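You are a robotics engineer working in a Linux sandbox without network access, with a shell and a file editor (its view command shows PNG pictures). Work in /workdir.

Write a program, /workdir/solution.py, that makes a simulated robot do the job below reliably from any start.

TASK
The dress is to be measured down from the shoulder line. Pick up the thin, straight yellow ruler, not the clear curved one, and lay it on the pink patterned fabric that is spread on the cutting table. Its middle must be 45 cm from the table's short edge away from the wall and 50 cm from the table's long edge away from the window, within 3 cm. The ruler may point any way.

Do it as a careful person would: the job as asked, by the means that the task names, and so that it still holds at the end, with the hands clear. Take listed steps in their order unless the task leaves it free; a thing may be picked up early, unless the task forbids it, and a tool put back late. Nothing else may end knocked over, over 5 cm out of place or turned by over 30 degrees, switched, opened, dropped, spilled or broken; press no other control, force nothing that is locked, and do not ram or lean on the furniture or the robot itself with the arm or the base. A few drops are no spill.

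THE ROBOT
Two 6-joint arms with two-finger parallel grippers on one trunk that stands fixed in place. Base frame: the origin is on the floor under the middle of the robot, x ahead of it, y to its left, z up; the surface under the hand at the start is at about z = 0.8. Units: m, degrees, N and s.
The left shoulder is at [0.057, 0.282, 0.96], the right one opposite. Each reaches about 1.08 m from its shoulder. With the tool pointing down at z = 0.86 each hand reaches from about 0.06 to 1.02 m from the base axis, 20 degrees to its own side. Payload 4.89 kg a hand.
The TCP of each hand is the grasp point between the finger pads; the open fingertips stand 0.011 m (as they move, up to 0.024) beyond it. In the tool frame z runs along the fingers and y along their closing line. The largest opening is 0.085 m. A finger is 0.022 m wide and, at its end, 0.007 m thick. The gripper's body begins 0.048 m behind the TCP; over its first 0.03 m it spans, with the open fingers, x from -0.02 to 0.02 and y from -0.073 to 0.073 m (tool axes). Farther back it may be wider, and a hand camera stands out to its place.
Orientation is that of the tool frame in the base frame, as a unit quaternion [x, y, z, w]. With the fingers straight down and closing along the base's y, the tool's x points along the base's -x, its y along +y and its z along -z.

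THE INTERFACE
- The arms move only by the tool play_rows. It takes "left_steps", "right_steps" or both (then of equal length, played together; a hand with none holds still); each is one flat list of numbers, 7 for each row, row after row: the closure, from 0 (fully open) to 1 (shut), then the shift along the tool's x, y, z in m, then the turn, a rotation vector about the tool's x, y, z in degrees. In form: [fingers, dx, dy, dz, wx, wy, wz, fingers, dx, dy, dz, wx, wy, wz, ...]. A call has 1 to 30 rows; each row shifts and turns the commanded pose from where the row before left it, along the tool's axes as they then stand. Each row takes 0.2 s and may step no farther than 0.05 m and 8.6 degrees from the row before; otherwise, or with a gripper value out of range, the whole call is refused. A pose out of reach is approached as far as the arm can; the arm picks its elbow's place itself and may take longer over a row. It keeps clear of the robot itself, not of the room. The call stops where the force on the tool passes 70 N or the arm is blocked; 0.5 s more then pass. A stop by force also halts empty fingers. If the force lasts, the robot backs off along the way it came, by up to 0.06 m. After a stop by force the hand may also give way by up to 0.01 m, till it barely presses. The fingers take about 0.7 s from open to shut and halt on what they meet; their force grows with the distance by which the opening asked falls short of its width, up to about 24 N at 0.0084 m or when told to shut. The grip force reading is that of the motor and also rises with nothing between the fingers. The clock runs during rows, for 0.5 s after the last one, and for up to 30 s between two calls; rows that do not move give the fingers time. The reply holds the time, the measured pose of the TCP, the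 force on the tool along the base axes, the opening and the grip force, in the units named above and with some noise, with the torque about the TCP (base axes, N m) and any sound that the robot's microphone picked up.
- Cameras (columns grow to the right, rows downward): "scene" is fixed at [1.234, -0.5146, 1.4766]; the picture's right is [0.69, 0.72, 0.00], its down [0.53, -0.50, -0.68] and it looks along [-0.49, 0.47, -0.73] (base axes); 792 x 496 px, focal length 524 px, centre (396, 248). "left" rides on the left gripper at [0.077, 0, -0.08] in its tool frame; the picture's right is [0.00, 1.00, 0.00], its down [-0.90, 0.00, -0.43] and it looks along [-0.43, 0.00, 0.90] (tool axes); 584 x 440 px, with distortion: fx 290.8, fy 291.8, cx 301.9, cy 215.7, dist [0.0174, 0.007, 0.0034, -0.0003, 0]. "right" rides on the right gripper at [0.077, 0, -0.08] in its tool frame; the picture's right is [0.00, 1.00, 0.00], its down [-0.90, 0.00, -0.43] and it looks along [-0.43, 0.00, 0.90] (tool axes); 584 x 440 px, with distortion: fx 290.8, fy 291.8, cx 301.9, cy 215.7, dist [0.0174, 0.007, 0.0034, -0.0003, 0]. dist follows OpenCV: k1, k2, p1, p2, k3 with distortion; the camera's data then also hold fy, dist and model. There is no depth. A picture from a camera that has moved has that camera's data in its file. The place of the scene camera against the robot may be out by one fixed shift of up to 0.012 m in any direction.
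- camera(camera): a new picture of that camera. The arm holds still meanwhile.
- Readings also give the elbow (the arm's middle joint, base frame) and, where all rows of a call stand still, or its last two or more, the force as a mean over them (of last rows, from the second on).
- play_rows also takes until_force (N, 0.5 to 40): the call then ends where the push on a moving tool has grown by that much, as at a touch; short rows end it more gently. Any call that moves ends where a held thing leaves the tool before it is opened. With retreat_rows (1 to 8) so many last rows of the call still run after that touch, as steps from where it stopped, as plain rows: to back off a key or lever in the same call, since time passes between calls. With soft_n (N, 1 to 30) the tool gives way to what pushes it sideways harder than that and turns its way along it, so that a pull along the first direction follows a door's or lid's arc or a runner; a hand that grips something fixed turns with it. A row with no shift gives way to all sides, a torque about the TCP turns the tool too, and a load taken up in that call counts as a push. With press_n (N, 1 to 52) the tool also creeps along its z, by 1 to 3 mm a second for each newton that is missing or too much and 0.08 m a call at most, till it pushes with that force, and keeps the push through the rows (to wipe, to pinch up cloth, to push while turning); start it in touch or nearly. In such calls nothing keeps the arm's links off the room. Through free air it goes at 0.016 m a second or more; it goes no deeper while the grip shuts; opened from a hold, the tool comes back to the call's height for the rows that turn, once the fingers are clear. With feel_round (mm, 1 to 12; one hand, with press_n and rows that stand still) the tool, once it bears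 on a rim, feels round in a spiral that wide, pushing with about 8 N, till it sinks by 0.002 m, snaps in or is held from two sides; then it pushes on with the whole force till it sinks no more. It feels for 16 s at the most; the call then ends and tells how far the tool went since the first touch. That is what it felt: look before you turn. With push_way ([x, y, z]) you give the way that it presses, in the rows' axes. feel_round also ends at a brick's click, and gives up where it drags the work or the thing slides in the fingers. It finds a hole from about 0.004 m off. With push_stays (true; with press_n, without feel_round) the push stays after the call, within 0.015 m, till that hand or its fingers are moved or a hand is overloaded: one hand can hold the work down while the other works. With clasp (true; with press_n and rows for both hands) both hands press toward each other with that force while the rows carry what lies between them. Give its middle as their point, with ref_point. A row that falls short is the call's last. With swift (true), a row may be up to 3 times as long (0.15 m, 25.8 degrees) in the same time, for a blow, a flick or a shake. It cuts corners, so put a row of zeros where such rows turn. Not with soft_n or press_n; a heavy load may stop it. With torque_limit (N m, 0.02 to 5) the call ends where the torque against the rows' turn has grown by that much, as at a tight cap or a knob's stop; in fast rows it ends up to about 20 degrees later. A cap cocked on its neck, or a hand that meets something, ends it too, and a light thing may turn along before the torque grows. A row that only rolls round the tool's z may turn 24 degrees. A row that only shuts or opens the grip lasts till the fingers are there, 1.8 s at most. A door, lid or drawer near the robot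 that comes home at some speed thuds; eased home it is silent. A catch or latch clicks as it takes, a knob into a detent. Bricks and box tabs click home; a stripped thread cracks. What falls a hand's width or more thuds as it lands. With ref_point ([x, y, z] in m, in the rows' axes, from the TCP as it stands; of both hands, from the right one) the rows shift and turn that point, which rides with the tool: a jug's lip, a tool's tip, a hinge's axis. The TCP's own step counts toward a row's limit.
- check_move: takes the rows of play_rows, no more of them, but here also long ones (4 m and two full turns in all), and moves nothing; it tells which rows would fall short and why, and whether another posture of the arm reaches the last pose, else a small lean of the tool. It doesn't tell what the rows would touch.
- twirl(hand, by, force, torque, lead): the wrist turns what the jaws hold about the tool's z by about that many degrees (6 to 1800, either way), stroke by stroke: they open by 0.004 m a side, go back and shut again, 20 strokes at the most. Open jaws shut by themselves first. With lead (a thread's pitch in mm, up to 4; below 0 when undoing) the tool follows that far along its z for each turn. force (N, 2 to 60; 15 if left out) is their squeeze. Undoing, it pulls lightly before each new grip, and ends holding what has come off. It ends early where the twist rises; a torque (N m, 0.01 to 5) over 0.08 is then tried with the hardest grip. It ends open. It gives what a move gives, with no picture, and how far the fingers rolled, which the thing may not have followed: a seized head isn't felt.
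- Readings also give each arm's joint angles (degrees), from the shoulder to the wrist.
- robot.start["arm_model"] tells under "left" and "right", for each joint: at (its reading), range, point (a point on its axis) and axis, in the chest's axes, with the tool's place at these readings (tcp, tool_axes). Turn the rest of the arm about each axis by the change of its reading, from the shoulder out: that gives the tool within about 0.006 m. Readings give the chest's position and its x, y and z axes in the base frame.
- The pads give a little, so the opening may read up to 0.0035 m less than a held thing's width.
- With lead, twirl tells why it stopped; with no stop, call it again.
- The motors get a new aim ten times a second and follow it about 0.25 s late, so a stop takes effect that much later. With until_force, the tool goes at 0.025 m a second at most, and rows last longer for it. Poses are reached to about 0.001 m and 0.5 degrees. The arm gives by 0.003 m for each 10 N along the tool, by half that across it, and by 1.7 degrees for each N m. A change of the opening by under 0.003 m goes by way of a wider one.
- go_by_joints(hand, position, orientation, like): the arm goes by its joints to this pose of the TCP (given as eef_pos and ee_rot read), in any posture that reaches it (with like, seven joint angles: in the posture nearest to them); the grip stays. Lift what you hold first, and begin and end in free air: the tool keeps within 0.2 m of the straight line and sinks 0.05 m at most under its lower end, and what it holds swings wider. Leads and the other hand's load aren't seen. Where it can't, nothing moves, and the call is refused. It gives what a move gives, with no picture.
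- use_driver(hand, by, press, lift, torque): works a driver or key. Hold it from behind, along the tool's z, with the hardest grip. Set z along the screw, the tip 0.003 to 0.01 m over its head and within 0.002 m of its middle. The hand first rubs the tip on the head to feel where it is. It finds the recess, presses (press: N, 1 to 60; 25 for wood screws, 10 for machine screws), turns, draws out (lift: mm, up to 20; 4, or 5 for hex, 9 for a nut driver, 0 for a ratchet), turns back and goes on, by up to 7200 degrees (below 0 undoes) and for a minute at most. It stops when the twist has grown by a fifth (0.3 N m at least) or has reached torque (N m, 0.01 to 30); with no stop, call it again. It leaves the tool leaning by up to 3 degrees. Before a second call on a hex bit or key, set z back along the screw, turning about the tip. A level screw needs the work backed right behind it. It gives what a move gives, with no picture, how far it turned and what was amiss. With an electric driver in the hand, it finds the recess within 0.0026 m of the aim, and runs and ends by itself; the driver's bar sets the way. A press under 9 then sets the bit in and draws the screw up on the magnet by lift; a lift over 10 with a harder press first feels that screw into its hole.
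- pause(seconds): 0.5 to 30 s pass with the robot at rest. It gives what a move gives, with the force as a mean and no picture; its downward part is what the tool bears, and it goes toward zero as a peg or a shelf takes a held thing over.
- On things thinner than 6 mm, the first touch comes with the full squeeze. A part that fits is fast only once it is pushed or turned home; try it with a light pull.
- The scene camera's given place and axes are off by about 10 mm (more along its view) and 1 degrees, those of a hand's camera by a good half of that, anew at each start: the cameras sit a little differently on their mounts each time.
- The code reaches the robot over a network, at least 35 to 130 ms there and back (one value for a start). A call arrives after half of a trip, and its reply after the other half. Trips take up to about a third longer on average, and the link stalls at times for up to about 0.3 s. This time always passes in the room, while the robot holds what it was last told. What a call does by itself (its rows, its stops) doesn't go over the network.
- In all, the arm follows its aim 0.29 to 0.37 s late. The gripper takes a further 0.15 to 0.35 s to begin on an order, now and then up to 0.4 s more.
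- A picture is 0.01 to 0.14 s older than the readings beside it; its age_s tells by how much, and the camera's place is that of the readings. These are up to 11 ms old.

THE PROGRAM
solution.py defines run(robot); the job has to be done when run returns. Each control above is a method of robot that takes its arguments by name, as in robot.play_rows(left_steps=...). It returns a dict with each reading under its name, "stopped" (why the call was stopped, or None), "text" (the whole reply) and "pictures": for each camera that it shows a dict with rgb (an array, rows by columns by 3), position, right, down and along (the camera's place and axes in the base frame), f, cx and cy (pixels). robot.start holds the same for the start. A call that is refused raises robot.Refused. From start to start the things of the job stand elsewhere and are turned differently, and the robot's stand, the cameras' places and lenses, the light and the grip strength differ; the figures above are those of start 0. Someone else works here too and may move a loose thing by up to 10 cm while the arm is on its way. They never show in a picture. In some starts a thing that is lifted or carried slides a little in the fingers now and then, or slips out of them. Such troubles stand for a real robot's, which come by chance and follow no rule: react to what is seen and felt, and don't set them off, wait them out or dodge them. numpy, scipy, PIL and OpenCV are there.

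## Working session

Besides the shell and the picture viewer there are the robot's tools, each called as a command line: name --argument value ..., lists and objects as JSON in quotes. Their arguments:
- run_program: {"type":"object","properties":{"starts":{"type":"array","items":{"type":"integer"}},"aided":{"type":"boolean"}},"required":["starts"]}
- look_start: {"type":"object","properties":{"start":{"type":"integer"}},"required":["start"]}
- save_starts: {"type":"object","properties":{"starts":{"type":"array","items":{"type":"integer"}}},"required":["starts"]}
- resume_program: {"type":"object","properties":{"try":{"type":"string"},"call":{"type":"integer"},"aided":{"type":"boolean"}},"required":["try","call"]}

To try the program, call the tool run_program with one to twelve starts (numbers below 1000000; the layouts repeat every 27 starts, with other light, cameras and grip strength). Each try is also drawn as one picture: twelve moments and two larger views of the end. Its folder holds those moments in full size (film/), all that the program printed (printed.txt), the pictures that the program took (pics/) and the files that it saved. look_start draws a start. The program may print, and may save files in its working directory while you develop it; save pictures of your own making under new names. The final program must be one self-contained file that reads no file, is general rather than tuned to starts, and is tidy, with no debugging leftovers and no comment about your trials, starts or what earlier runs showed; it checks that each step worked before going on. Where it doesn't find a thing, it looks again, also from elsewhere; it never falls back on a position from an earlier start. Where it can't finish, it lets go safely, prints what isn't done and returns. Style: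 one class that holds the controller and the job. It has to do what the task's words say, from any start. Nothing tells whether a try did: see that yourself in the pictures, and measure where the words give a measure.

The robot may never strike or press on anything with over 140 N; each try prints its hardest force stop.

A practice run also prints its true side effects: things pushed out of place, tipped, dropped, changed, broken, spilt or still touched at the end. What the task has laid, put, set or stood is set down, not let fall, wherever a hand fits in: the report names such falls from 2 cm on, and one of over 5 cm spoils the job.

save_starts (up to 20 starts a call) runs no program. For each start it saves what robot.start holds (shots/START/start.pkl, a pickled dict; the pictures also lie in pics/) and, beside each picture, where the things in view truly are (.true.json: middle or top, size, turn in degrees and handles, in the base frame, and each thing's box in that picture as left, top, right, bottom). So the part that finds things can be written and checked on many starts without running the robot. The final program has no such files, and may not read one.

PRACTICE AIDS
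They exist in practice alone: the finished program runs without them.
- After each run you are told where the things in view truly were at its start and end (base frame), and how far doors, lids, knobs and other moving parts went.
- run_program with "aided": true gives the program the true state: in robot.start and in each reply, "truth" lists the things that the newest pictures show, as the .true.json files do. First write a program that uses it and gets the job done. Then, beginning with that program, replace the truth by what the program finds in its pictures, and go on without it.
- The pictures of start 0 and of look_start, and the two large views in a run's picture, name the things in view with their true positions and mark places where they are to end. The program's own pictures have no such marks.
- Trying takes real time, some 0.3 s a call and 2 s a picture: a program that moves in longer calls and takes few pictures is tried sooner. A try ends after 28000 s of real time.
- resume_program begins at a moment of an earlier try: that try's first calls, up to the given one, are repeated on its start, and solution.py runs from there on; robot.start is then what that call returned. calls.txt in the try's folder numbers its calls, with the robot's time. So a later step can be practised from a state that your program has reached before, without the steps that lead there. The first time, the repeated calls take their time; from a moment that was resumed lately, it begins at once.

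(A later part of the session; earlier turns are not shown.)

```bash
cd /workdir; ls; ls runs; cat master.py
```

```text
cov.py
dev.py
ev.py
exp1.py
exp2.py
exp3.py
exp4.py
harness.py
master.py
master_v1.py
mont.py
off.py
pics
runs
shots
solution.py
start0
002_start3
003_start0
003_start3
004_start0
004_start1
004_start11
004_start2
004_start3
004_start4
004_start5
004_start6
005_start13
005_start19
005_start7
006_start13
006_start19
006_start5
006_start7
006_start9
007_start11
007_start8
008_start10
008_start12
008_start14
008_start15
008_start16
008_start17
008_start18
008_start34
008_start36
008_start38
008_start40
008_start46
"""Lay the straight yellow ruler on the fabric, at a place measured from two edges of the table."""
import itertools

import cv2
import numpy as np
from scipy.optimize import least_squares
from scipy.spatial.transform import Rotation


class RulerJob:
    """Controller and job. Lengths are in m, angles in degrees, places in the base frame.

    A pose is (position, axes) of the tool. A step that cannot go on raises RuntimeError.
    """

    FROM_SHORT_EDGE = 0.45
    FROM_LONG_EDGE = 0.50
    TOLERANCE = 0.03
    GOOD_ENOUGH = 0.012     # leaves the rest of the tolerance for errors of measurement
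    ATTEMPTS = 12

    RULER_LENGTH = 0.312
    RULER_WIDTH = 0.034
    RULER_THICKNESS = 0.003
    SATURATIONS = (0.48, 0.36, 0.25)    # the lower ones take in parts that glare has paled
    NOMINAL_TABLE_Z = 0.8

    SIDE = {"left": 1, "right": -1}
    OTHER = {"left": "right", "right": "left"}
    CAMERAS = ("left", "right", "scene")
    FULL_GAP = 0.085
    READY_GAP = 0.054
    TIP_CORNER = np.array([0.011, 0.0, 0.0225])     # lowest point of a leaning finger, tool frame
    LEANS = range(5, 36, 5)
    TOUCH_FORCE = 3.0
    GUARD_FORCE = 8.0

    # Heights of the fingertips over the table.
    HOVER = 0.07
    CARRY = 0.038
    NEAR = 0.015
    BELOW = -0.015

    # Poses of the left hand as x, y, height over the table, heading, lean; the right mirrors them.
    PARK = (0.48, 0.42, 0.32, 0, 0)
    SURVEYS = (
        ((0.50, 0.25, 0.37, 0, 0), (0.70, 0.28, 0.32, -140, 0), (0.55, 0.24, 0.35, -70, 0),
         (0.65, 0.25, 0.35, 0, -20), (0.62, 0.25, 0.32, 60, 15)),
        ((0.72, 0.22, 0.28, 130, 0), (0.50, 0.35, 0.36, 45, 15), (0.60, 0.40, 0.36, -30, 10),
         (0.55, 0.24, 0.38, -100, 0), (0.60, 0.30, 0.30, 10, 15)),
    )

    def __init__(self, robot):
        self.robot = robot
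        self.state = robot.start
        self.gap = {hand: self.FULL_GAP for hand in self.SIDE}
        self.arm = {hand: self.measure_arm(hand) for hand in self.SIDE}
        self.hand = None
        self.mount = {camera: np.zeros(6) for camera in self.CAMERAS}
        self.white = {camera: np.ones(3) for camera in self.CAMERAS}
        self.table_z = self.NOMINAL_TABLE_Z
        self.corner = None
        self.extent = None
        self.fabric = None
        self.goal = None
        self.failed_grips = []

    # ------------------------------------------------------------------ geometry

    @staticmethod
    def unit(heading):
        return np.array([np.cos(np.radians(heading)), np.sin(np.radians(heading))])

    @staticmethod
    def heading_of(vector):
        return np.degrees(np.arctan2(vector[1], vector[0]))

    @staticmethod
    def wrap(angle, period=360):
        return (angle + period / 2) % period - period / 2

    @staticmethod
    def tool_axes(heading, lean):
        """Fingers down, tipped toward the heading by lean, closing level and across the heading."""
        c, s = np.cos(np.radians(heading)), np.sin(np.radians(heading))
        cl, sl = np.cos(np.radians(lean)), np.sin(np.radians(lean))
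        return np.array([[-c * cl, -s, c * sl], [-s * cl, c, s * sl], [-sl, 0.0, -cl]])

    def grid(self, middle, heading, along, across):
        """Table points round a middle: rows run along the heading, columns across it."""
        return (middle + along[:, None, None] * self.unit(heading)
                + across[None, :, None] * self.unit(heading + 90))

    def work_area(self, cell):
        return self.grid(np.zeros(2), 0, np.arange(0.2, 1.45, cell), np.arange(-0.8, 0.8, cell))

    def side_pose(self, hand, spec):
        x, y, height, heading, lean = spec
        side = self.SIDE[hand]
        return np.array([x, side * y, self.table_z + height]), self.tool_axes(side * heading, lean)

    def grip_pose(self, grip, height):
        """The pose for a grip (spot, heading, lean), with the fingertips so high over the spot."""
        spot, heading, lean = grip
        axes = self.tool_axes(heading, lean)
        return np.append(spot, self.table_z + height) - axes @ self.TIP_CORNER, axes

    def measure_arm(self, hand):
        """Link lengths from the robot's own arm model."""
        model = self.robot.start["arm_model"][hand]
        point, axis = np.array(model["point"]), np.array(model["axis"])
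        upper_arm = np.linalg.norm(np.cross(point[3] - point[1], axis[1]))
        return {
            "base": point[0] + self.robot.start["chest position"],
            "aside": (point[5] - point[0]) @ axis[1],
            "stretch": upper_arm + np.linalg.norm(point[4] - point[3]),
            "wrist": abs((point[6] - point[5]) @ axis[5]),
            "tool": abs((model["tcp"] - point[5]) @ axis[6]),
        }

    def from_base(self, hand, spot):
        return spot - self.arm[hand]["base"][:2]

    def reaches(self, hand, pose):
        """Whether the arm takes this pose with a bent elbow and the wrist well inside its range."""
        arm, (position, axes) = self.arm[hand], pose
        wrist = position - arm["tool"] * axes[:, 2] - arm["base"]
        radius = np.hypot(wrist[0], wrist[1])
        if radius < 0.3:
            return False
        swing = np.arctan2(wrist[1], wrist[0]) - np.arcsin(arm["aside"] / radius)
        link = np.cross(axes[:, 2], [-np.sin(swing), np.cos(swing), 0.0])
        link /= np.linalg.norm(link)
        bent = np.linalg.norm(wrist - arm["wrist"] * link) < arm["stretch"] - 0.012
        return bent and -axes[:, 0] @ link > np.cos(np.radians(125))

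    # ------------------------------------------------------------------ motion

    def pose(self, hand):
        return (np.array(self.state[hand + "_eef_pos"]),
                Rotation.from_quat(self.state[hand + "_ee_rot"]).as_matrix())

    def tip_height(self, hand):
        position, axes = self.pose(hand)
        return (position + axes @ self.TIP_CORNER)[2] - self.table_z

    def at_height(self, hand, height):
        """The hand's present pose, moved straight up or down to that height of the fingertips."""
        position, axes = self.pose(hand)
        return position + [0, 0, height - self.tip_height(hand)], axes

    def play(self, steps, **options):
        """Play six-number steps for each hand with its present grip; returns why it stopped."""
        rows = {}
        for hand, hand_steps in steps.items():
            closure = 1 - self.gap[hand] / self.FULL_GAP
            rows[hand + "_steps"] = [float(x) for step in hand_steps for x in (closure, *step)]
        self.state = self.robot.play_rows(**rows, **options)
        return self.state["stopped"]

    def move(self, targets, step=0.03, turn=7.5, **options):
        """Move hands in straight lines to their poses; returns why it stopped early, or None."""
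        legs, count = {}, 1
        for hand, (position, axes) in targets.items():
            here, now = self.pose(hand)
            shift = now.T @ (position - here)
            twist = Rotation.from_matrix(now.T @ axes).as_rotvec(degrees=True)
            legs[hand] = shift, twist
            count = max(count, np.linalg.norm(shift) / step, np.linalg.norm(twist) / turn)
        count = int(np.ceil(count))
        for first in range(0, count, 30):
            shares = np.arange(first, min(first + 30, count)) / count
            steps = {}
            for hand, (shift, twist) in legs.items():
                undo = Rotation.from_rotvec(-np.outer(shares, twist), degrees=True)
                steps[hand] = [np.append(part, twist) / count for part in undo.apply(shift)]
            stopped = self.play(steps, **options)
            if stopped:
                return stopped
        return None

    def arrived(self, hand, pose):
        here, now = self.pose(hand)
        angle = np.degrees(Rotation.from_matrix(now.T @ pose[1]).magnitude())
        return np.linalg.norm(here - pose[0]) < 0.008 and angle < 3

    def travel(self, targets):
        """A move through free air, which has to arrive."""
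        for _ in range(3):
            stopped = self.move(targets)
            if stopped:
                raise RuntimeError(f"a move ended early ({stopped})")
            if all(self.arrived(hand, pose) for hand, pose in targets.items()):
                return
        raise RuntimeError("an arm did not reach its pose")

    def pose_both(self, spec):
        self.hand = None
        self.travel({hand: self.side_pose(hand, spec) for hand in self.SIDE})

    def use_hand(self, hand):
        """Make this the working hand, with the other one out of its way."""
        if hand != self.hand:
            other = self.OTHER[hand]
            self.travel({other: self.side_pose(other, self.PARK)})
            self.hand = hand

    def set_gap(self, hand, gap):
        self.gap[hand] = gap
        self.play({hand: np.zeros((6, 6))})

    def holding(self, hand):
        return abs(self.state[hand + "_finger_gap"] - self.RULER_WIDTH) < 0.006

    def rise(self, hand, height):
        if self.tip_height(hand) < height:
            self.move({hand: self.at_height(hand, height)}, step=0.012)

    def lower(self, hand, grip):
        """Come down to just over the table; true if the hand got there and met nothing."""
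        pose = self.grip_pose(grip, self.NEAR)
        stopped = self.move({hand: pose}, step=0.005, until_force=self.GUARD_FORCE)
        return not stopped and self.arrived(hand, pose)

    def touch_down(self, hand, pose):
        """Sink slowly toward a pose below the table; true if the fingertips came to rest on it."""
        stopped = self.move({hand: pose}, step=0.001, until_force=self.TOUCH_FORCE)
        return bool(stopped) and self.tip_height(hand) < self.NEAR - 0.003

    # ------------------------------------------------------------------ cameras

    def picture(self, camera):
        return dict(self.robot.camera(camera=camera)["pictures"][camera], camera=camera)

    def camera_pose(self, picture, mount=None):
        """Place and axes of a picture's camera, corrected for how it sits on its mount."""
        mount = self.mount[picture["camera"]] if mount is None else mount
        axes = np.column_stack([picture["right"], picture["down"], picture["along"]])
        return (picture["position"] + axes @ mount[:3],
                axes @ Rotation.from_rotvec(mount[3:], degrees=True).as_matrix())

    @staticmethod
    def lens(picture):
        matrix = np.array([[picture["f"], 0, picture["cx"]],
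                           [0, picture.get("fy", picture["f"]), picture["cy"]], [0, 0, 1.0]])
        return matrix, np.array(picture.get("dist", np.zeros(5)), float)

    def rays(self, picture, pixels):
        """Unit directions of pixels in the camera's own frame."""
        if len(pixels) == 0:
            return np.zeros((0, 3))
        flat = cv2.undistortPoints(np.array(pixels, float).reshape(-1, 1, 2), *self.lens(picture))
        rays = np.column_stack([flat[:, 0], np.ones(len(flat))])
        return rays / np.linalg.norm(rays, axis=1, keepdims=True)

    def on_plane(self, picture, rays):
        """Where rays meet the table's plane; those that miss it end far away."""
        place, axes = self.camera_pose(picture)
        rays = rays @ axes.T
        return place[:2] + rays[:, :2] * (place[2] - self.table_z) / np.maximum(-rays[:, 2:], 1e-3)

    def colours_at(self, picture, points, height=0.0):
        """The picture's colours (0 to 1) on a grid of table points; black where it has none."""
        place, axes = self.camera_pose(picture)
        matrix, (k1, k2, p1, p2, k3) = self.lens(picture)
        local = (points - place[:2]) @ axes[:2] + (self.table_z + height - place[2]) * axes[2]
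        depth = np.maximum(local[..., 2], 1e-3)
        x, y = np.clip(local[..., 0] / depth, -2, 2), np.clip(local[..., 1] / depth, -2, 2)
        r2 = x * x + y * y
        radial = 1 + r2 * (k1 + r2 * (k2 + r2 * k3))
        column = matrix[0, 0] * (x * radial + 2 * p1 * x * y + p2 * (r2 + 2 * x * x)) + matrix[0, 2]
        row = matrix[1, 1] * (y * radial + p1 * (r2 + 2 * y * y) + 2 * p2 * x * y) + matrix[1, 2]
        column[r2 > 3] = -10
        image = picture["rgb"] / (255 * self.white[picture["camera"]])
        return cv2.remap(*(a.astype(np.float32) for a in (image, column, row)), cv2.INTER_LINEAR)

    @staticmethod
    def pink(colours):
        hue, saturation, value = cv2.split(cv2.cvtColor(colours, cv2.COLOR_RGB2HSV))
        return ((hue > 315) | (hue < 5)) & (saturation > 0.35) & (value > 0.15)

    @staticmethod
    def yellow(colours, least_saturation):
        hue, saturation, value = cv2.split(cv2.cvtColor(colours, cv2.COLOR_RGB2HSV))
        return (hue > 37) & (hue < 65) & (saturation > least_saturation) & (value > 0.14)

    # ------------------------------------------------------------------ the table

    def brightness_steps(self, picture):
        """Points where a pale surface borders something darker.

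        Returns their rays, and the rays of points a little farther along each border, which
        runs with the pale side on its left as seen from above.
        """
        smooth = cv2.GaussianBlur(picture["rgb"].astype(np.float32), (0, 0), 1.5)
        pale = smooth.min(axis=2)
        borders = cv2.Canny(pale.astype(np.uint8), 15, 35, L2gradient=True)
        rows, columns = np.array(np.nonzero(borders[8:-8, 8:-8])) + 8
        slope = np.column_stack([cv2.GaussianBlur(part, (0, 0), 2)[rows, columns]
                                 for part in np.gradient(pale)[::-1]])
        slope /= np.linalg.norm(slope, axis=1, keepdims=True) + 1e-9
        pixels = np.column_stack([columns, rows])
        inside, outside = (smooth[tuple(np.rint(pixels + k * slope).astype(int).T[::-1])]
                           for k in (5, -5))
        keep = ((inside.min(axis=1) > 1.3 * outside.min(axis=1) + 5)
                & (inside.min(axis=1) > np.maximum(0.7 * inside.max(axis=1), 50)))
        onward = pixels + slope[:, ::-1] * [-1, 1]
        return self.rays(picture, pixels[keep]), self.rays(picture, onward[keep])

    def steps_on_plane(self, picture):
        """Places of a picture's brightness steps and the headings toward their pale side."""
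        if "steps" not in picture:
            picture["steps"] = self.brightness_steps(picture)
        points, onward = (self.on_plane(picture, rays) for rays in picture["steps"])
        return points, self.heading_of((onward - points).T) + 90

    def from_edges(self, corner, points):
        """How far points lie inside edges 0 and 1 of a corner.
< truncated lines 370-482 >
        a, b = corner[1:] + distances
        self.corner, self.extent = corner, np.array(lengths[::-1])
        self.goal = a * self.unit(corner[0]) + b * self.unit(corner[0] + 90)
        self.fabric = self.outline_fabric(pictures)
        return self.fabric is not None and self.inside_fabric(self.goal) > 0

    def balance_colours(self, pictures):
        """Take each camera's colour cast from the bare, white table top."""
        area = self.work_area(0.02)
        bare = np.array([[p for p in area[self.on_table(area)] if self.inside_fabric(p) < -0.02]])
        for camera in self.CAMERAS:
            colours = np.vstack([self.colours_at(picture, bare)[0]
                                 for picture in pictures if picture["camera"] == camera])
            colours = colours[(colours.min(axis=1) > 0.25) & (colours.max(axis=1) < 0.98)]
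            if len(colours) > 100:
                self.white[camera] = np.median(colours / colours.mean(axis=1)[:, None], axis=0)

    def survey(self):
        """Look round with both hands till the goal is measured; returns the pictures."""
        pictures = [dict(self.robot.start["pictures"][c], camera=c) for c in self.CAMERAS]
        for poses in self.SURVEYS:
            for spec in poses:
                self.pose_both(spec)
                pictures += [self.picture(hand) for hand in self.SIDE]
            if self.measure_goal(pictures):
                self.balance_colours(pictures)
                return pictures
        raise RuntimeError("the table's edges and the fabric could not be measured")

    # ------------------------------------------------------------------ the ruler

    def length_error(self, strip):
        return abs(strip["length"] - self.RULER_LENGTH)

    def best_strip(self, strips):
        return min(filter(None, strips), key=self.length_error, default=None)

    def trace_strip(self, picture, middle, heading):
        """Fit a yellow strip of the ruler's width near a guess: its middle, heading and length."""
        along, across = np.arange(-0.34, 0.34, 0.001), np.linspace(-0.035, 0.035, 141)
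        points = self.grid(middle, heading, along, across)
        colours = cv2.blur(self.colours_at(picture, points, self.RULER_THICKNESS), (1, 5))
        strips = []
        for saturation in self.SATURATIONS:
            mask = self.yellow(colours, saturation).astype(np.uint8)
            mask = cv2.morphologyEx(mask, cv2.MORPH_CLOSE, np.ones((5, 9), np.uint8))
            mask = cv2.morphologyEx(mask, cv2.MORPH_OPEN, np.ones((25, 41), np.uint8))
            widths = mask.sum(axis=1) * (across[1] - across[0])
            clean = np.abs(widths - self.RULER_WIDTH) < 0.007
            if clean.sum() < 60:
                continue
            centres = mask[clean] @ across / mask[clean].sum(axis=1)
            slope, aside = np.polyfit(along[clean], centres, 1)
            first, last = along[widths > 0][[0, -1]]
            crooked = np.std(centres - slope * along[clean]) > 0.002
            if crooked or last - first > self.RULER_LENGTH + 0.05:
                continue
            ahead = (first + last) / 2
            shift = ahead * self.unit(heading) + (aside + slope * ahead) * self.unit(heading + 90)
            strips.append({"middle": middle + shift, "length": last - first,
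                           "heading": heading + np.degrees(np.arctan(slope))})
        return self.best_strip(strips)

    def see_ruler(self, picture):
        """The ruler, or as much of it as the picture shows; None if there is none."""
        cell = 0.003
        area = self.work_area(cell)
        place = self.camera_pose(picture)[0]
        steep = np.linalg.norm(area - place[:2], axis=2) < 2.5 * (place[2] - self.table_z)
        colours = self.colours_at(picture, area, self.RULER_THICKNESS)
        mask = self.yellow(colours, self.SATURATIONS[0]) & steep & self.on_table(area)
        mask = cv2.morphologyEx(cv2.medianBlur(mask.astype(np.uint8), 5), cv2.MORPH_OPEN,
                                cv2.getStructuringElement(cv2.MORPH_ELLIPSE, (7, 7)))
        count, labels, stats, _ = cv2.connectedComponentsWithStats(mask)
        strips = []
        for label in range(1, count):
            if stats[label, cv2.CC_STAT_AREA] * cell ** 2 < 0.05 * self.RULER_WIDTH:
                continue
            points = area[labels == label]
            heading = self.heading_of(np.linalg.eigh(np.cov(points.T))[1][:, 1])
            strip = self.trace_strip(picture, points.mean(axis=0), heading)
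            strips.append(strip and self.trace_strip(picture, strip["middle"], strip["heading"]))
        return self.best_strip(strips)

    def look_at(self, hand, spot, swing, height):
        """Picture a spot from above, with the fingers out of the way; None if out of reach."""
        heading = self.heading_of(self.from_base(hand, spot)) + swing
        for lean in self.LEANS[1:]:
            back = height * np.tan(np.radians(lean + 12))
            pose = (np.append(spot - back * self.unit(heading), self.table_z + height),
                    self.tool_axes(heading, lean))
            if self.reaches(hand, pose):
                self.use_hand(hand)
                self.gap[hand] = self.FULL_GAP
                self.travel({hand: pose})
                return self.picture(hand)
        return None

    def search_ruler(self):
        """Draw both hands back and sweep the table with all cameras for a glimpse of the ruler."""
        for spec in (self.PARK, *itertools.chain(*self.SURVEYS)):
            self.pose_both(spec)
            strip = self.best_strip(self.see_ruler(self.picture(c)) for c in self.CAMERAS)
            if strip:
                self.pose_both(self.PARK)
                return strip
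        raise RuntimeError("the yellow ruler was not found")

    def locate_ruler(self, hand, spot):
        """Measure the whole ruler from close by, from other places if part of it is hidden."""
        for slack in (0.01, 0.02, 0.03):
            for swing, height in ((0, 0.30), (-25, 0.34), (25, 0.26)):
                picture = self.look_at(hand, spot, swing, height)
                strip = picture and self.see_ruler(picture)
                if strip and self.length_error(strip) < slack:
                    return strip
                strip = strip or self.see_ruler(self.picture("scene")) or self.search_ruler()
                spot = strip["middle"]
            hand = self.OTHER[hand]
        raise RuntimeError("the yellow ruler could not be seen whole")

    def still_there(self, hand, ruler):
        """Whether the hand's camera shows the ruler where the hand is going for it."""
        strip = self.trace_strip(self.picture(hand), ruler["middle"], ruler["heading"])
        if not strip:
            return False
        shift = ruler["middle"] - strip["middle"]
        return (abs(shift @ self.unit(strip["heading"] + 90)) < 0.007
                and abs(shift @ self.unit(strip["heading"])) < self.length_error(strip) / 2 + 0.02
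                and abs(self.wrap(strip["heading"] - ruler["heading"], 180)) < 5)

    # ------------------------------------------------------------------ planning

    def spot_cost(self, spot, heading):
        """What speaks against gripping here: the fabric's border between the fingers, or a miss."""
        corners = self.grid(spot, heading, np.array([-0.016, 0.016]), np.array([-0.038, 0.038]))
        depths = [self.inside_fabric(point) for point in corners.reshape(-1, 2)]
        misses = sum(np.linalg.norm(spot - failed) < 0.02 for failed in self.failed_grips)
        return 3 * (min(depths) < 0.004 and max(depths) > -0.004) + 2 * misses

    def can_grip(self, hand, grip):
        return all(self.reaches(hand, self.grip_pose(grip, height)) for height in (self.HOVER, 0))

    def way_to(self, hand, grip, offset, target):
        """The grip that has the ruler's middle on the target after the least turn, or None.

        The ruler's middle lies offset ahead of the fingers.
        """
        spot, heading, lean = grip
        for turn in sorted(range(-140, 141, 10), key=abs):
            end = target - offset * self.unit(heading + turn)
            if all(self.can_grip(hand, (spot + share * (end - spot), heading + share * turn, lean))
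                   for share in (1, 0.75, 0.5, 0.25)):
                return end, heading + turn, lean
        return None

    def plan(self, ruler):
        """The hand and its grips at the ruler and at the goal; None if the ruler is out of reach.

        The grip is as upright and central as reach allows: leaning the tool along the ruler and
        gripping short of its middle both add reach. If that is not enough for the goal, the ruler
        is laid short of it first, to be taken anew from there.
        """
        choices = []
        for flip, offset in itertools.product((0, 180), np.linspace(-0.135, 0.135, 19)):
            heading = ruler["heading"] + flip
            spot = ruler["middle"] - offset * self.unit(heading)
            spot_cost = self.spot_cost(spot, heading) + (offset / 0.045) ** 2
            for hand, lean, short in itertools.product(self.SIDE, self.LEANS, (0, 0.08, 0.16)):
                cost = spot_cost + (lean / 22) ** 4 + 100 * short + 0.2 * (hand != self.hand)
                choices.append((cost, hand, (spot, heading, lean), offset, short))
        for _, hand, grip, offset, short in sorted(choices, key=lambda choice: choice[0]):
            target = self.goal * (1 - short / np.linalg.norm(self.goal))
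            end = self.can_grip(hand, grip) and self.way_to(hand, grip, offset, target)
            if end:
                return hand, grip, end
        return None

    # ------------------------------------------------------------------ the job

    def draw_nearer(self, ruler):
        """Draw the ruler into reach with shut fingertips on its near end; returns the hand used."""
        ends = [ruler["middle"] + k * self.unit(ruler["heading"]) for k in (-0.12, 0.12)]
        hand, spot = min(itertools.product(self.SIDE, ends),
                         key=lambda pair: np.linalg.norm(self.from_base(*pair)))
        heading = self.heading_of(self.from_base(hand, spot))
        grips = ((spot, heading, lean) for lean in self.LEANS)
        grip = next((grip for grip in grips if self.can_grip(hand, grip)), None)
        if not grip:
            raise RuntimeError("the ruler is out of reach")
        self.use_hand(hand)
        self.gap[hand] = 0.0
        self.travel({hand: self.grip_pose(grip, self.HOVER)})
        if self.lower(hand, grip) and self.touch_down(hand, self.grip_pose(grip, self.BELOW)):
            press, pull = [0, 0, -0.002], np.append(-0.005 * self.unit(heading), 0)
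            shifts = np.array([press] + [pull] * 16) @ self.pose(hand)[1]
            self.play({hand: np.pad(shifts, ((0, 0), (0, 3)))}, until_force=2 * self.GUARD_FORCE)
        self.rise(hand, self.HOVER)
        return hand

    def take_hold(self, hand, ruler, grip):
        """Set the fingertips on the table either side of the ruler and shut them; true if held."""
        self.use_hand(hand)
        self.gap[hand] = self.READY_GAP
        self.travel({hand: self.grip_pose(grip, self.HOVER)})
        if (self.lower(hand, grip) and self.still_there(hand, ruler)
                and self.touch_down(hand, self.grip_pose(grip, self.BELOW))
                and self.still_there(hand, ruler)):
            self.set_gap(hand, 0.0)
        return self.holding(hand)

    def carry(self, hand, end):
        """Lift the ruler, take it low over the table and set it down; true if held throughout."""
        self.rise(hand, self.CARRY)
        if not (self.holding(hand) and self.tip_height(hand) > self.NEAR):
            return False
        stopped = self.move({hand: self.grip_pose(end, self.CARRY)}, step=0.015, turn=4.0)
        return (not stopped and self.holding(hand)
                and self.lower(hand, end) and self.holding(hand)
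                and self.touch_down(hand, self.grip_pose(end, self.BELOW)) and self.holding(hand))

    def release(self, hand):
        """Open the fingers a little and lift them clear."""
        if self.gap[hand] < self.READY_GAP:
            self.set_gap(hand, self.READY_GAP)
            if self.holding(hand):
                self.set_gap(hand, self.FULL_GAP)
        self.rise(hand, self.HOVER)

    def let_go_safely(self, hand):
        """Set down whatever is still between the fingers, right where it is, and release it."""
        pinching = self.state[hand + "_finger_gap"] > self.RULER_THICKNESS / 2
        if self.gap[hand] == 0 and pinching:
            self.touch_down(hand, self.at_height(hand, self.BELOW))
        self.release(hand)

    def move_ruler(self, ruler):
        """One attempt; returns whether the ruler was set down as planned, and where it now lies."""
        plan = self.plan(ruler)
        if not plan:
            print("No grip reaches the ruler; drawing it nearer.")
            return False, self.locate_ruler(self.draw_nearer(ruler), ruler["middle"])
        hand, grip, end = plan
        if not self.take_hold(hand, ruler, grip):
            print("The fingers did not get the ruler; looking for it again.")
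            self.failed_grips.append(grip[0])
        elif self.carry(hand, end):
            self.release(hand)
            return True, self.locate_ruler(hand, self.goal)
        elif self.holding(hand):
            print("The hand did not get through with the ruler; setting it down to start anew.")
        else:
            print("The ruler slipped out of the fingers; looking for it again.")
        self.let_go_safely(hand)
        return False, self.locate_ruler(hand, self.pose(hand)[0][:2])

    def lay_ruler(self):
        """Move the ruler till it is seen at the goal; returns how far off its middle is."""
        pictures = self.survey() + [self.picture("scene")]
        glimpse = next(filter(None, map(self.see_ruler, reversed(pictures))), None)
        spot = (glimpse or self.search_ruler())["middle"]
        nearest = min(self.SIDE, key=lambda hand: np.linalg.norm(self.from_base(hand, spot)))
        ruler = self.locate_ruler(nearest, spot)
        for _ in range(self.ATTEMPTS):
            laid, ruler = self.move_ruler(ruler)
            miss = np.linalg.norm(ruler["middle"] - self.goal)
            if laid and miss < self.GOOD_ENOUGH:
                break
        if miss > self.TOLERANCE:
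            raise RuntimeError(f"its middle is still {100 * miss:.1f} cm off")
        return miss

    def run(self):
        try:
            miss = self.lay_ruler()
            print(f"Done: the ruler lies on the fabric, {100 * miss:.1f} cm from its place.")
        except (RuntimeError, self.robot.Refused) as reason:
            print(f"Not done: the ruler is not confirmed at its place on the fabric; {reason}.")
            for hand in self.SIDE:
                self.let_go_safely(hand)


def run(robot):
    RulerJob(robot).run()
```

```bash
cd /workdir; cat harness.py; ls runs/008_start17 runs/008_start17/pics; cat runs/008_start17/printed.txt; cat runs/008_start17/log.txt | cut -c1-200
```

```text
class Logged(RulerJob):
    def log(self, *a):
        with open("log.txt", "a") as f: print(self.state["time"], *a, file=f)
    def play(self, steps, **o):
        r = super().play(steps, **o); q = self.state
        if len(steps) == 1:
            h = next(iter(steps)); p, R = self.pose(h)
            self.log(h, len(steps[h]), q[h+"_eef_pos"], "tip %.4f roll %.1f" % ((p+R@self.TIP_CORNER)[2], np.degrees(R[2,1])), "F", q[h+"_force"], "gap", q[h+"_finger_gap"], q[h+"_finger_force"], "elb", q[h+"_joint angles"][3], (r or "")[:75], [l for l in q["text"].split("\n") if "sound" in l or "heard" in l] or "")
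        return r
    def picture(self, c):
        q = self.robot.camera(camera=c)
        if "truth" in q: self.log("truth", [(t["centre"], t["yaw"], t["tilt"]) for t in q["truth"] if t["name"] == "ruler"])
        return dict(q["pictures"][c], camera=c)
    def see_ruler(self, p):
        s = super().see_ruler(p); self.log("see", p["camera"], s and "%s %.1f %.3f" % (s["middle"].round(4), s["heading"], s["length"])); return s
    def edge_length(self, *a):
        r = super().edge_length(*a); self.log("EDGE %.2f" % r); return r
    def measure_goal(self, P):
        r = super().measure_goal(P); self.log("GOAL", r, self.goal, self.table_z); return r
    def plan(self, r, *a):
        p = super().plan(r, *a); self.log("PLAN", p and "%s pick %.0f put %.0f lean %.0f off %.3f" % (p[0], p[1][1], *p[2][1:], (r["middle"]-p[1][0]) @ self.unit(p[1][1]))); return p
    def still_there(self, h, r):
        x = super().still_there(h, r); self.log("THERE", x); return x


def run(robot):
    Logged(robot).run()
runs/008_start17:
calls.txt
film
film.png
log.txt
pics
printed.txt
solution.py

runs/008_start17/pics:
000_left.json
000_left.png
000_right.json
000_right.png
000_scene.json
000_scene.png
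002_left.json
002_left.png
003_right.json
003_right.png
006_left.json
006_left.png
007_right.json
007_right.png
009_left.json
009_left.png
010_right.json
010_right.png
013_left.json
013_left.png
014_right.json
014_right.png
016_left.json
016_left.png
017_right.json
017_right.png
018_scene.json
018_scene.png
022_right.json
022_right.png
027_left.json
027_left.png
030_left.json
030_left.png
038_left.json
038_left.png
042_left.json
042_left.png
045_left.json
045_left.png
052_left.json
052_left.png
058_right.json
058_right.png
060_right.json
060_right.png
072_right.json
072_right.png
The ruler slipped out of the fingers; looking for it again.
The ruler slipped out of the fingers; looking for it again.
Done: the ruler lies on the fabric, 0.2 cm from its place.
15.1 EDGE 0.90
15.1 EDGE 1.40
15.1 GOAL True [0.97900114 0.05637   ] 0.7988057431655685
15.1 see scene [ 0.8525 -0.0545] 90.0 0.312
19.6 left 9 [0.4794, 0.4203, 1.1184] tip 1.0959 roll -0.1 F [0.5, -0.7, 0.1] gap 0.0849 0.2 elb 105.0  
22.6 right 12 [0.7426, -0.1053, 1.0995] tip 1.0754 roll 0.1 F [0.7, -0.7, 0.0] gap 0.0854 0.1 elb 62.4  
22.6 see right [ 0.8485 -0.0485] 89.9 0.313
22.6 PLAN left pick 270 put 320 lean 20 off 0.030
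26.2 right 14 [0.4791, -0.4206, 1.1191] tip 1.0965 roll -0.0 F [-0.8, 0.3, 0.3] gap 0.0854 0.0 elb 105.0  
31.1 left 21 [0.8474, -0.0208, 0.895] tip 0.8701 roll 0.2 F [0.1, 0.5, -0.6] gap 0.0542 0.0 elb 39.2  
34.1 left 12 [0.8489, -0.0223, 0.8378] tip 0.8129 roll -0.5 F [-0.1, 0.0, 0.6] gap 0.0542 0.1 elb 41.2  
34.1 THERE True
38.6 left 30 [0.8492, -0.0211, 0.8233] tip 0.7984 roll 0.4 F [0.0, 0.3, 0.7] gap 0.0542 0.3 elb 43.2 stopped in row 19 (left hand): the force on the tool changed by as much as  
38.6 THERE True
40.9 left 6 [0.8491, -0.0211, 0.8267] tip 0.8018 roll 0.2 F [0.0, 0.3, 6.3] gap 0.0338 23.9 elb 42.9  
42.2 left 3 [0.849, -0.0208, 0.8586] tip 0.8337 roll 0.0 F [-0.4, -0.3, 0.3] gap 0.0106 1.7 elb 41.2  
43.1 left 30 [0.8491, -0.0209, 0.8586] tip 0.8337 roll 0.0 F [-0.9, -0.5, 0.8] gap 0.0001 15.5 elb 41.2 stopped in row 2 (left hand): the held thing left the tool; the commanded p 
45.6 left 6 [0.8491, -0.0208, 0.8583] tip 0.8334 roll 0.0 F [0.7, 0.1, 0.5] gap 0.0547 0.1 elb 41.1  
46.8 left 3 [0.8495, -0.0209, 0.8934] tip 0.8685 roll 0.0 F [0.2, 0.0, -0.7] gap 0.0547 0.0 elb 38.6  
49.2 left 9 [0.7427, 0.0381, 1.0997] tip 1.0756 roll -0.1 F [-0.1, 0.8, 0.4] gap 0.0851 0.1 elb 55.0  
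49.2 see left [ 0.8489 -0.0471] 89.9 0.312
49.2 PLAN left pick 270 put 320 lean 20 off 0.030
51.9 left 9 [0.849, -0.0197, 0.8939] tip 0.8690 roll -0.1 F [0.1, -0.4, -0.5] gap 0.0541 0.0 elb 38.0  
55.0 left 12 [0.8486, -0.0185, 0.8375] tip 0.8126 roll 0.3 F [0.3, 0.2, 0.8] gap 0.0541 0.0 elb 43.2  
55.0 THERE True
59.1 left 29 [0.849, -0.0191, 0.8241] tip 0.7992 roll -0.1 F [-0.8, 0.0, 0.1] gap 0.0541 0.2 elb 42.6 stopped in row 17 (left hand): the force on the tool changed by as much as  
59.1 THERE True
61.4 left 6 [0.8489, -0.0189, 0.8267] tip 0.8018 roll 0.2 F [0.8, -1.3, 5.3] gap 0.0341 23.5 elb 43.1  
63.5 left 3 [0.849, -0.0192, 0.8589] tip 0.8340 roll -0.1 F [0.5, -0.5, -1.1] gap 0.0 19.1 elb 41.2 stopped in row 3 (left hand): the held thing left the tool; the commanded p 
65.9 left 6 [0.849, -0.0191, 0.8589] tip 0.8340 roll -0.1 F [-0.3, -0.4, -0.4] gap 0.0538 0.1 elb 41.2  
67.2 left 3 [0.8489, -0.0191, 0.8937] tip 0.8688 roll -0.1 F [0.6, -0.5, -0.8] gap 0.0538 0.0 elb 38.7  
69.6 left 9 [0.7427, 0.0407, 1.0991] tip 1.0750 roll -0.0 F [0.4, 0.1, -0.3] gap 0.0849 0.1 elb 55.2  
69.6 see left [ 0.8387 -0.0426] 85.9 0.312
69.6 PLAN right pick 86 put 46 lean 25 off 0.060
73.7 left 16 [0.481, 0.42, 1.1194] tip 1.0969 roll -0.3 F [0.1, -0.9, -0.6] gap 0.0849 0.2 elb 104.7  
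78.0 right 18 [0.8345, -0.1014, 0.8933] tip 0.8683 roll 0.1 F [0.1, 0.8, 0.5] gap 0.0542 0.1 elb 61.5  
80.8 right 11 [0.8342, -0.1019, 0.839] tip 0.8140 roll 0.1 F [-1.0, 0.0, 0.0] gap 0.0542 0.1 elb 64.3  
80.8 THERE True
85.0 right 30 [0.8345, -0.1016, 0.8239] tip 0.7989 roll -0.4 F [-1.0, 0.2, 1.1] gap 0.0542 0.4 elb 65.2 stopped in row 18 (right hand): the force on the tool changed by as much as 
85.0 THERE True
87.3 right 6 [0.8351, -0.1016, 0.8267] tip 0.8017 roll -0.4 F [0.5, -0.2, 5.8] gap 0.0337 24.0 elb 65.1  
88.6 right 3 [0.8342, -0.1015, 0.8588] tip 0.8338 roll -0.0 F [0.3, 0.7, 0.2] gap 0.0337 24.4 elb 63.7  
91.4 right 11 [0.9372, 0.0137, 0.862] tip 0.8370 roll -0.1 F [-0.1, 0.1, -1.1] gap 0.0337 23.8 elb 33.0  
93.3 right 5 [0.9381, 0.0138, 0.8393] tip 0.8143 roll -0.0 F [0.4, 0.1, -0.2] gap 0.0337 23.8 elb 32.7  
96.9 right 30 [0.9376, 0.0142, 0.8276] tip 0.8026 roll 0.0 F [-0.1, 0.3, 1.2] gap 0.0337 23.9 elb 33.3 stopped in row 16 (right hand): the force on the tool changed by as much as 
99.2 right 6 [0.9377, 0.0142, 0.8276] tip 0.8026 roll 0.0 F [0.6, 0.7, -0.5] gap 0.0537 0.1 elb 33.3  
101.0 right 6 [0.9375, 0.0139, 0.8933] tip 0.8683 roll -0.0 F [0.3, -0.7, -0.9] gap 0.0537 0.1 elb 29.9  
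103.2 right 8 [0.843, -0.0154, 1.0981] tip 1.0735 roll 0.2 F [0.9, -0.1, -0.3] gap 0.0849 0.0 elb 29.8  
103.2 see right [0.9779 0.0577] 46.4 0.311
```

```bash
cd /workdir; sed -n 368,484p master.py
```

```text
    def on_edge(self, picture, corner, edge, gate):
        """The brightness steps on an edge: their rays and their distances from the corner."""
        points, inward = self.steps_on_plane(picture)
        inside = self.from_edges(corner, points)
        chosen = ((np.abs(inside[:, edge]) < gate) & (inside[:, 1 - edge] > 0)
                  & (np.abs(self.wrap(inward - corner[0] - 90 * edge)) < 10))
        return picture["steps"][0][chosen], inside[chosen, 1 - edge]

    def fit_corner(self, pictures, corner, gate):
        """Fit the corner, the table's height and the camera mounts so that all pictures agree.

        Returns the corner and the typical misfit in pixels.
        """
        sightings = []
        for picture, edge in itertools.product(pictures, (0, 1)):
            rays = self.on_edge(picture, corner, edge, gate)[0]
            if len(rays) >= 40:
                sightings.append((picture, edge, rays[::4]))
        if min(sum(edge == k for _, edge, _ in sightings) for k in (0, 1)) < 3:
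            return corner, np.inf
        mount_errors = np.outer([0.6, 0.6, 1.2], [0.01, 0.01, 0.01, 1, 1, 1])

        def unpack(x):
            return (corner + x[:3] * [1, 0.01, 0.01], self.NOMINAL_TABLE_Z + 0.002 * x[3],
                    dict(zip(self.CAMERAS, x[4:].reshape(3, 6) * mount_errors)))

        def misfits(x):
            trial, table_z, mounts = unpack(x)
            parts = []
            for picture, edge, rays in sightings:
                place, axes = self.camera_pose(picture, mounts[picture["camera"]])
                normal = np.append(self.unit(trial[0] + 90 * edge) * (place[2] - table_z),
                                   -self.from_edges(trial, place[:2])[edge])
                parts.append(picture["f"] * rays @ (axes.T @ normal) / np.linalg.norm(normal))
            return np.concatenate(parts)

        def residuals(x):
            pixels = misfits(x)
            return np.append(0.7 * pixels / (1 + pixels ** 2) ** 0.25, x[3:])

        best = least_squares(residuals, np.zeros(22), max_nfev=25).x
        fitted, self.table_z, self.mount = unpack(best)
        return fitted, np.median(np.abs(misfits(best)))

    def edge_length(self, pictures, corner, edge):
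        """How much of an edge the pictures show."""
        seen = np.concatenate([self.on_edge(p, corner, edge, 0.006)[1] for p in pictures])
        return 0.05 * np.count_nonzero(np.histogram(seen, np.arange(0, 3, 0.05))[0] >= 3)

    def measure_goal(self, pictures):
        """Work out the ruler's place from the table's edges; true if sound and on the fabric."""
        self.mount = {camera: np.zeros(6) for camera in self.CAMERAS}
        self.table_z = self.NOMINAL_TABLE_Z
        fabric = self.outline_fabric(pictures)
        corner = None if fabric is None else self.guess_corner(pictures, fabric.mean(axis=0))
        if corner is None:
            return False
        for gate in (0.04, 0.012, 0.005):
            corner, misfit = self.fit_corner(pictures, corner, gate)
        lengths = [self.edge_length(pictures, corner, edge) for edge in (0, 1)]
        if misfit > 1.0 or max(lengths) < 1.15 * min(lengths):
            return False
        distances = np.full(2, self.FROM_SHORT_EDGE)
        distances[np.argmax(lengths)] = self.FROM_LONG_EDGE
        a, b = corner[1:] + distances
        self.corner, self.extent = corner, np.array(lengths[::-1])
        self.goal = a * self.unit(corner[0]) + b * self.unit(corner[0] + 90)
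        self.fabric = self.outline_fabric(pictures)
        return self.fabric is not None and self.inside_fabric(self.goal) > 0

    def balance_colours(self, pictures):
        """Take each camera's colour cast from the bare, white table top."""
        area = self.work_area(0.02)
        bare = np.array([[p for p in area[self.on_table(area)] if self.inside_fabric(p) < -0.02]])
        for camera in self.CAMERAS:
            colours = np.vstack([self.colours_at(picture, bare)[0]
                                 for picture in pictures if picture["camera"] == camera])
            colours = colours[(colours.min(axis=1) > 0.25) & (colours.max(axis=1) < 0.98)]
            if len(colours) > 100:
                self.white[camera] = np.median(colours / colours.mean(axis=1)[:, None], axis=0)

    def survey(self):
        """Look round with both hands till the goal is measured; returns the pictures."""
        pictures = [dict(self.robot.start["pictures"][c], camera=c) for c in self.CAMERAS]
        for poses in self.SURVEYS:
            for spec in poses:
                self.pose_both(spec)
                pictures += [self.picture(hand) for hand in self.SIDE]
            if self.measure_goal(pictures):
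                self.balance_colours(pictures)
                return pictures
        raise RuntimeError("the table's edges and the fabric could not be measured")

    # ------------------------------------------------------------------ the ruler

    def length_error(self, strip):
        return abs(strip["length"] - self.RULER_LENGTH)

    def best_strip(self, strips):
        return min(filter(None, strips), key=self.length_error, default=None)

    def trace_strip(self, picture, middle, heading):
        """Fit a yellow strip of the ruler's width near a guess: its middle, heading and length."""
        along, across = np.arange(-0.34, 0.34, 0.001), np.linspace(-0.035, 0.035, 141)
        points = self.grid(middle, heading, along, across)
        colours = cv2.blur(self.colours_at(picture, points, self.RULER_THICKNESS), (1, 5))
        strips = []
        for saturation in self.SATURATIONS:
            mask = self.yellow(colours, saturation).astype(np.uint8)
            mask = cv2.morphologyEx(mask, cv2.MORPH_CLOSE, np.ones((5, 9), np.uint8))
            mask = cv2.morphologyEx(mask, cv2.MORPH_OPEN, np.ones((25, 41), np.uint8))
            widths = mask.sum(axis=1) * (across[1] - across[0])
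            clean = np.abs(widths - self.RULER_WIDTH) < 0.007
            if clean.sum() < 60:
                continue
            centres = mask[clean] @ across / mask[clean].sum(axis=1)
            slope, aside = np.polyfit(along[clean], centres, 1)
```

```bash
cd /workdir; cat mont.py; cd runs/008_start17/pics; python3 -c "
from PIL import Image
n=['022_right','030_left','038_left','045_left','052_left','072_right']
im=[Image.open(x+'.png') for x in n]
W,H=im[0].size
m=Image.new('RGB',(W*3,H*2))
for i,x in enumerate(im): m.paste(x,((i%3)*W,(i//3)*H))
m.save('/tmp/m17.png')
"
```

```text
import pickle,json,numpy as np,cv2,sys
from PIL import Image
for i in range(20):
    s=pickle.load(open(f'shots/{i}/start.pkl','rb'))
    t=json.load(open(f'shots/{i}/pics/000_scene.true.json'))['things']
    print(i,s['left_eef_pos'],s['right_eef_pos'],s['pictures']['scene']['position'],s['pictures']['scene']['along'],s['chest position'])
    for x in t: print('    ',x['name'],x.get('centre',x.get('top')),x['size'],x['yaw'])
for k in range(0,20,6):
    ims=[]
    for i in range(k,k+6):
        im=pickle.load(open(f'shots/{min(i,19)}/start.pkl','rb'))['pictures']['scene']['rgb'].copy()
        cv2.putText(im,str(i),(10,40),0,1.3,(0,255,0),2); ims.append(im)
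    Image.fromarray(np.vstack([np.hstack(ims[j:j+2]) for j in (0,2,4)])).save(f'pics/m{k}.png')
```

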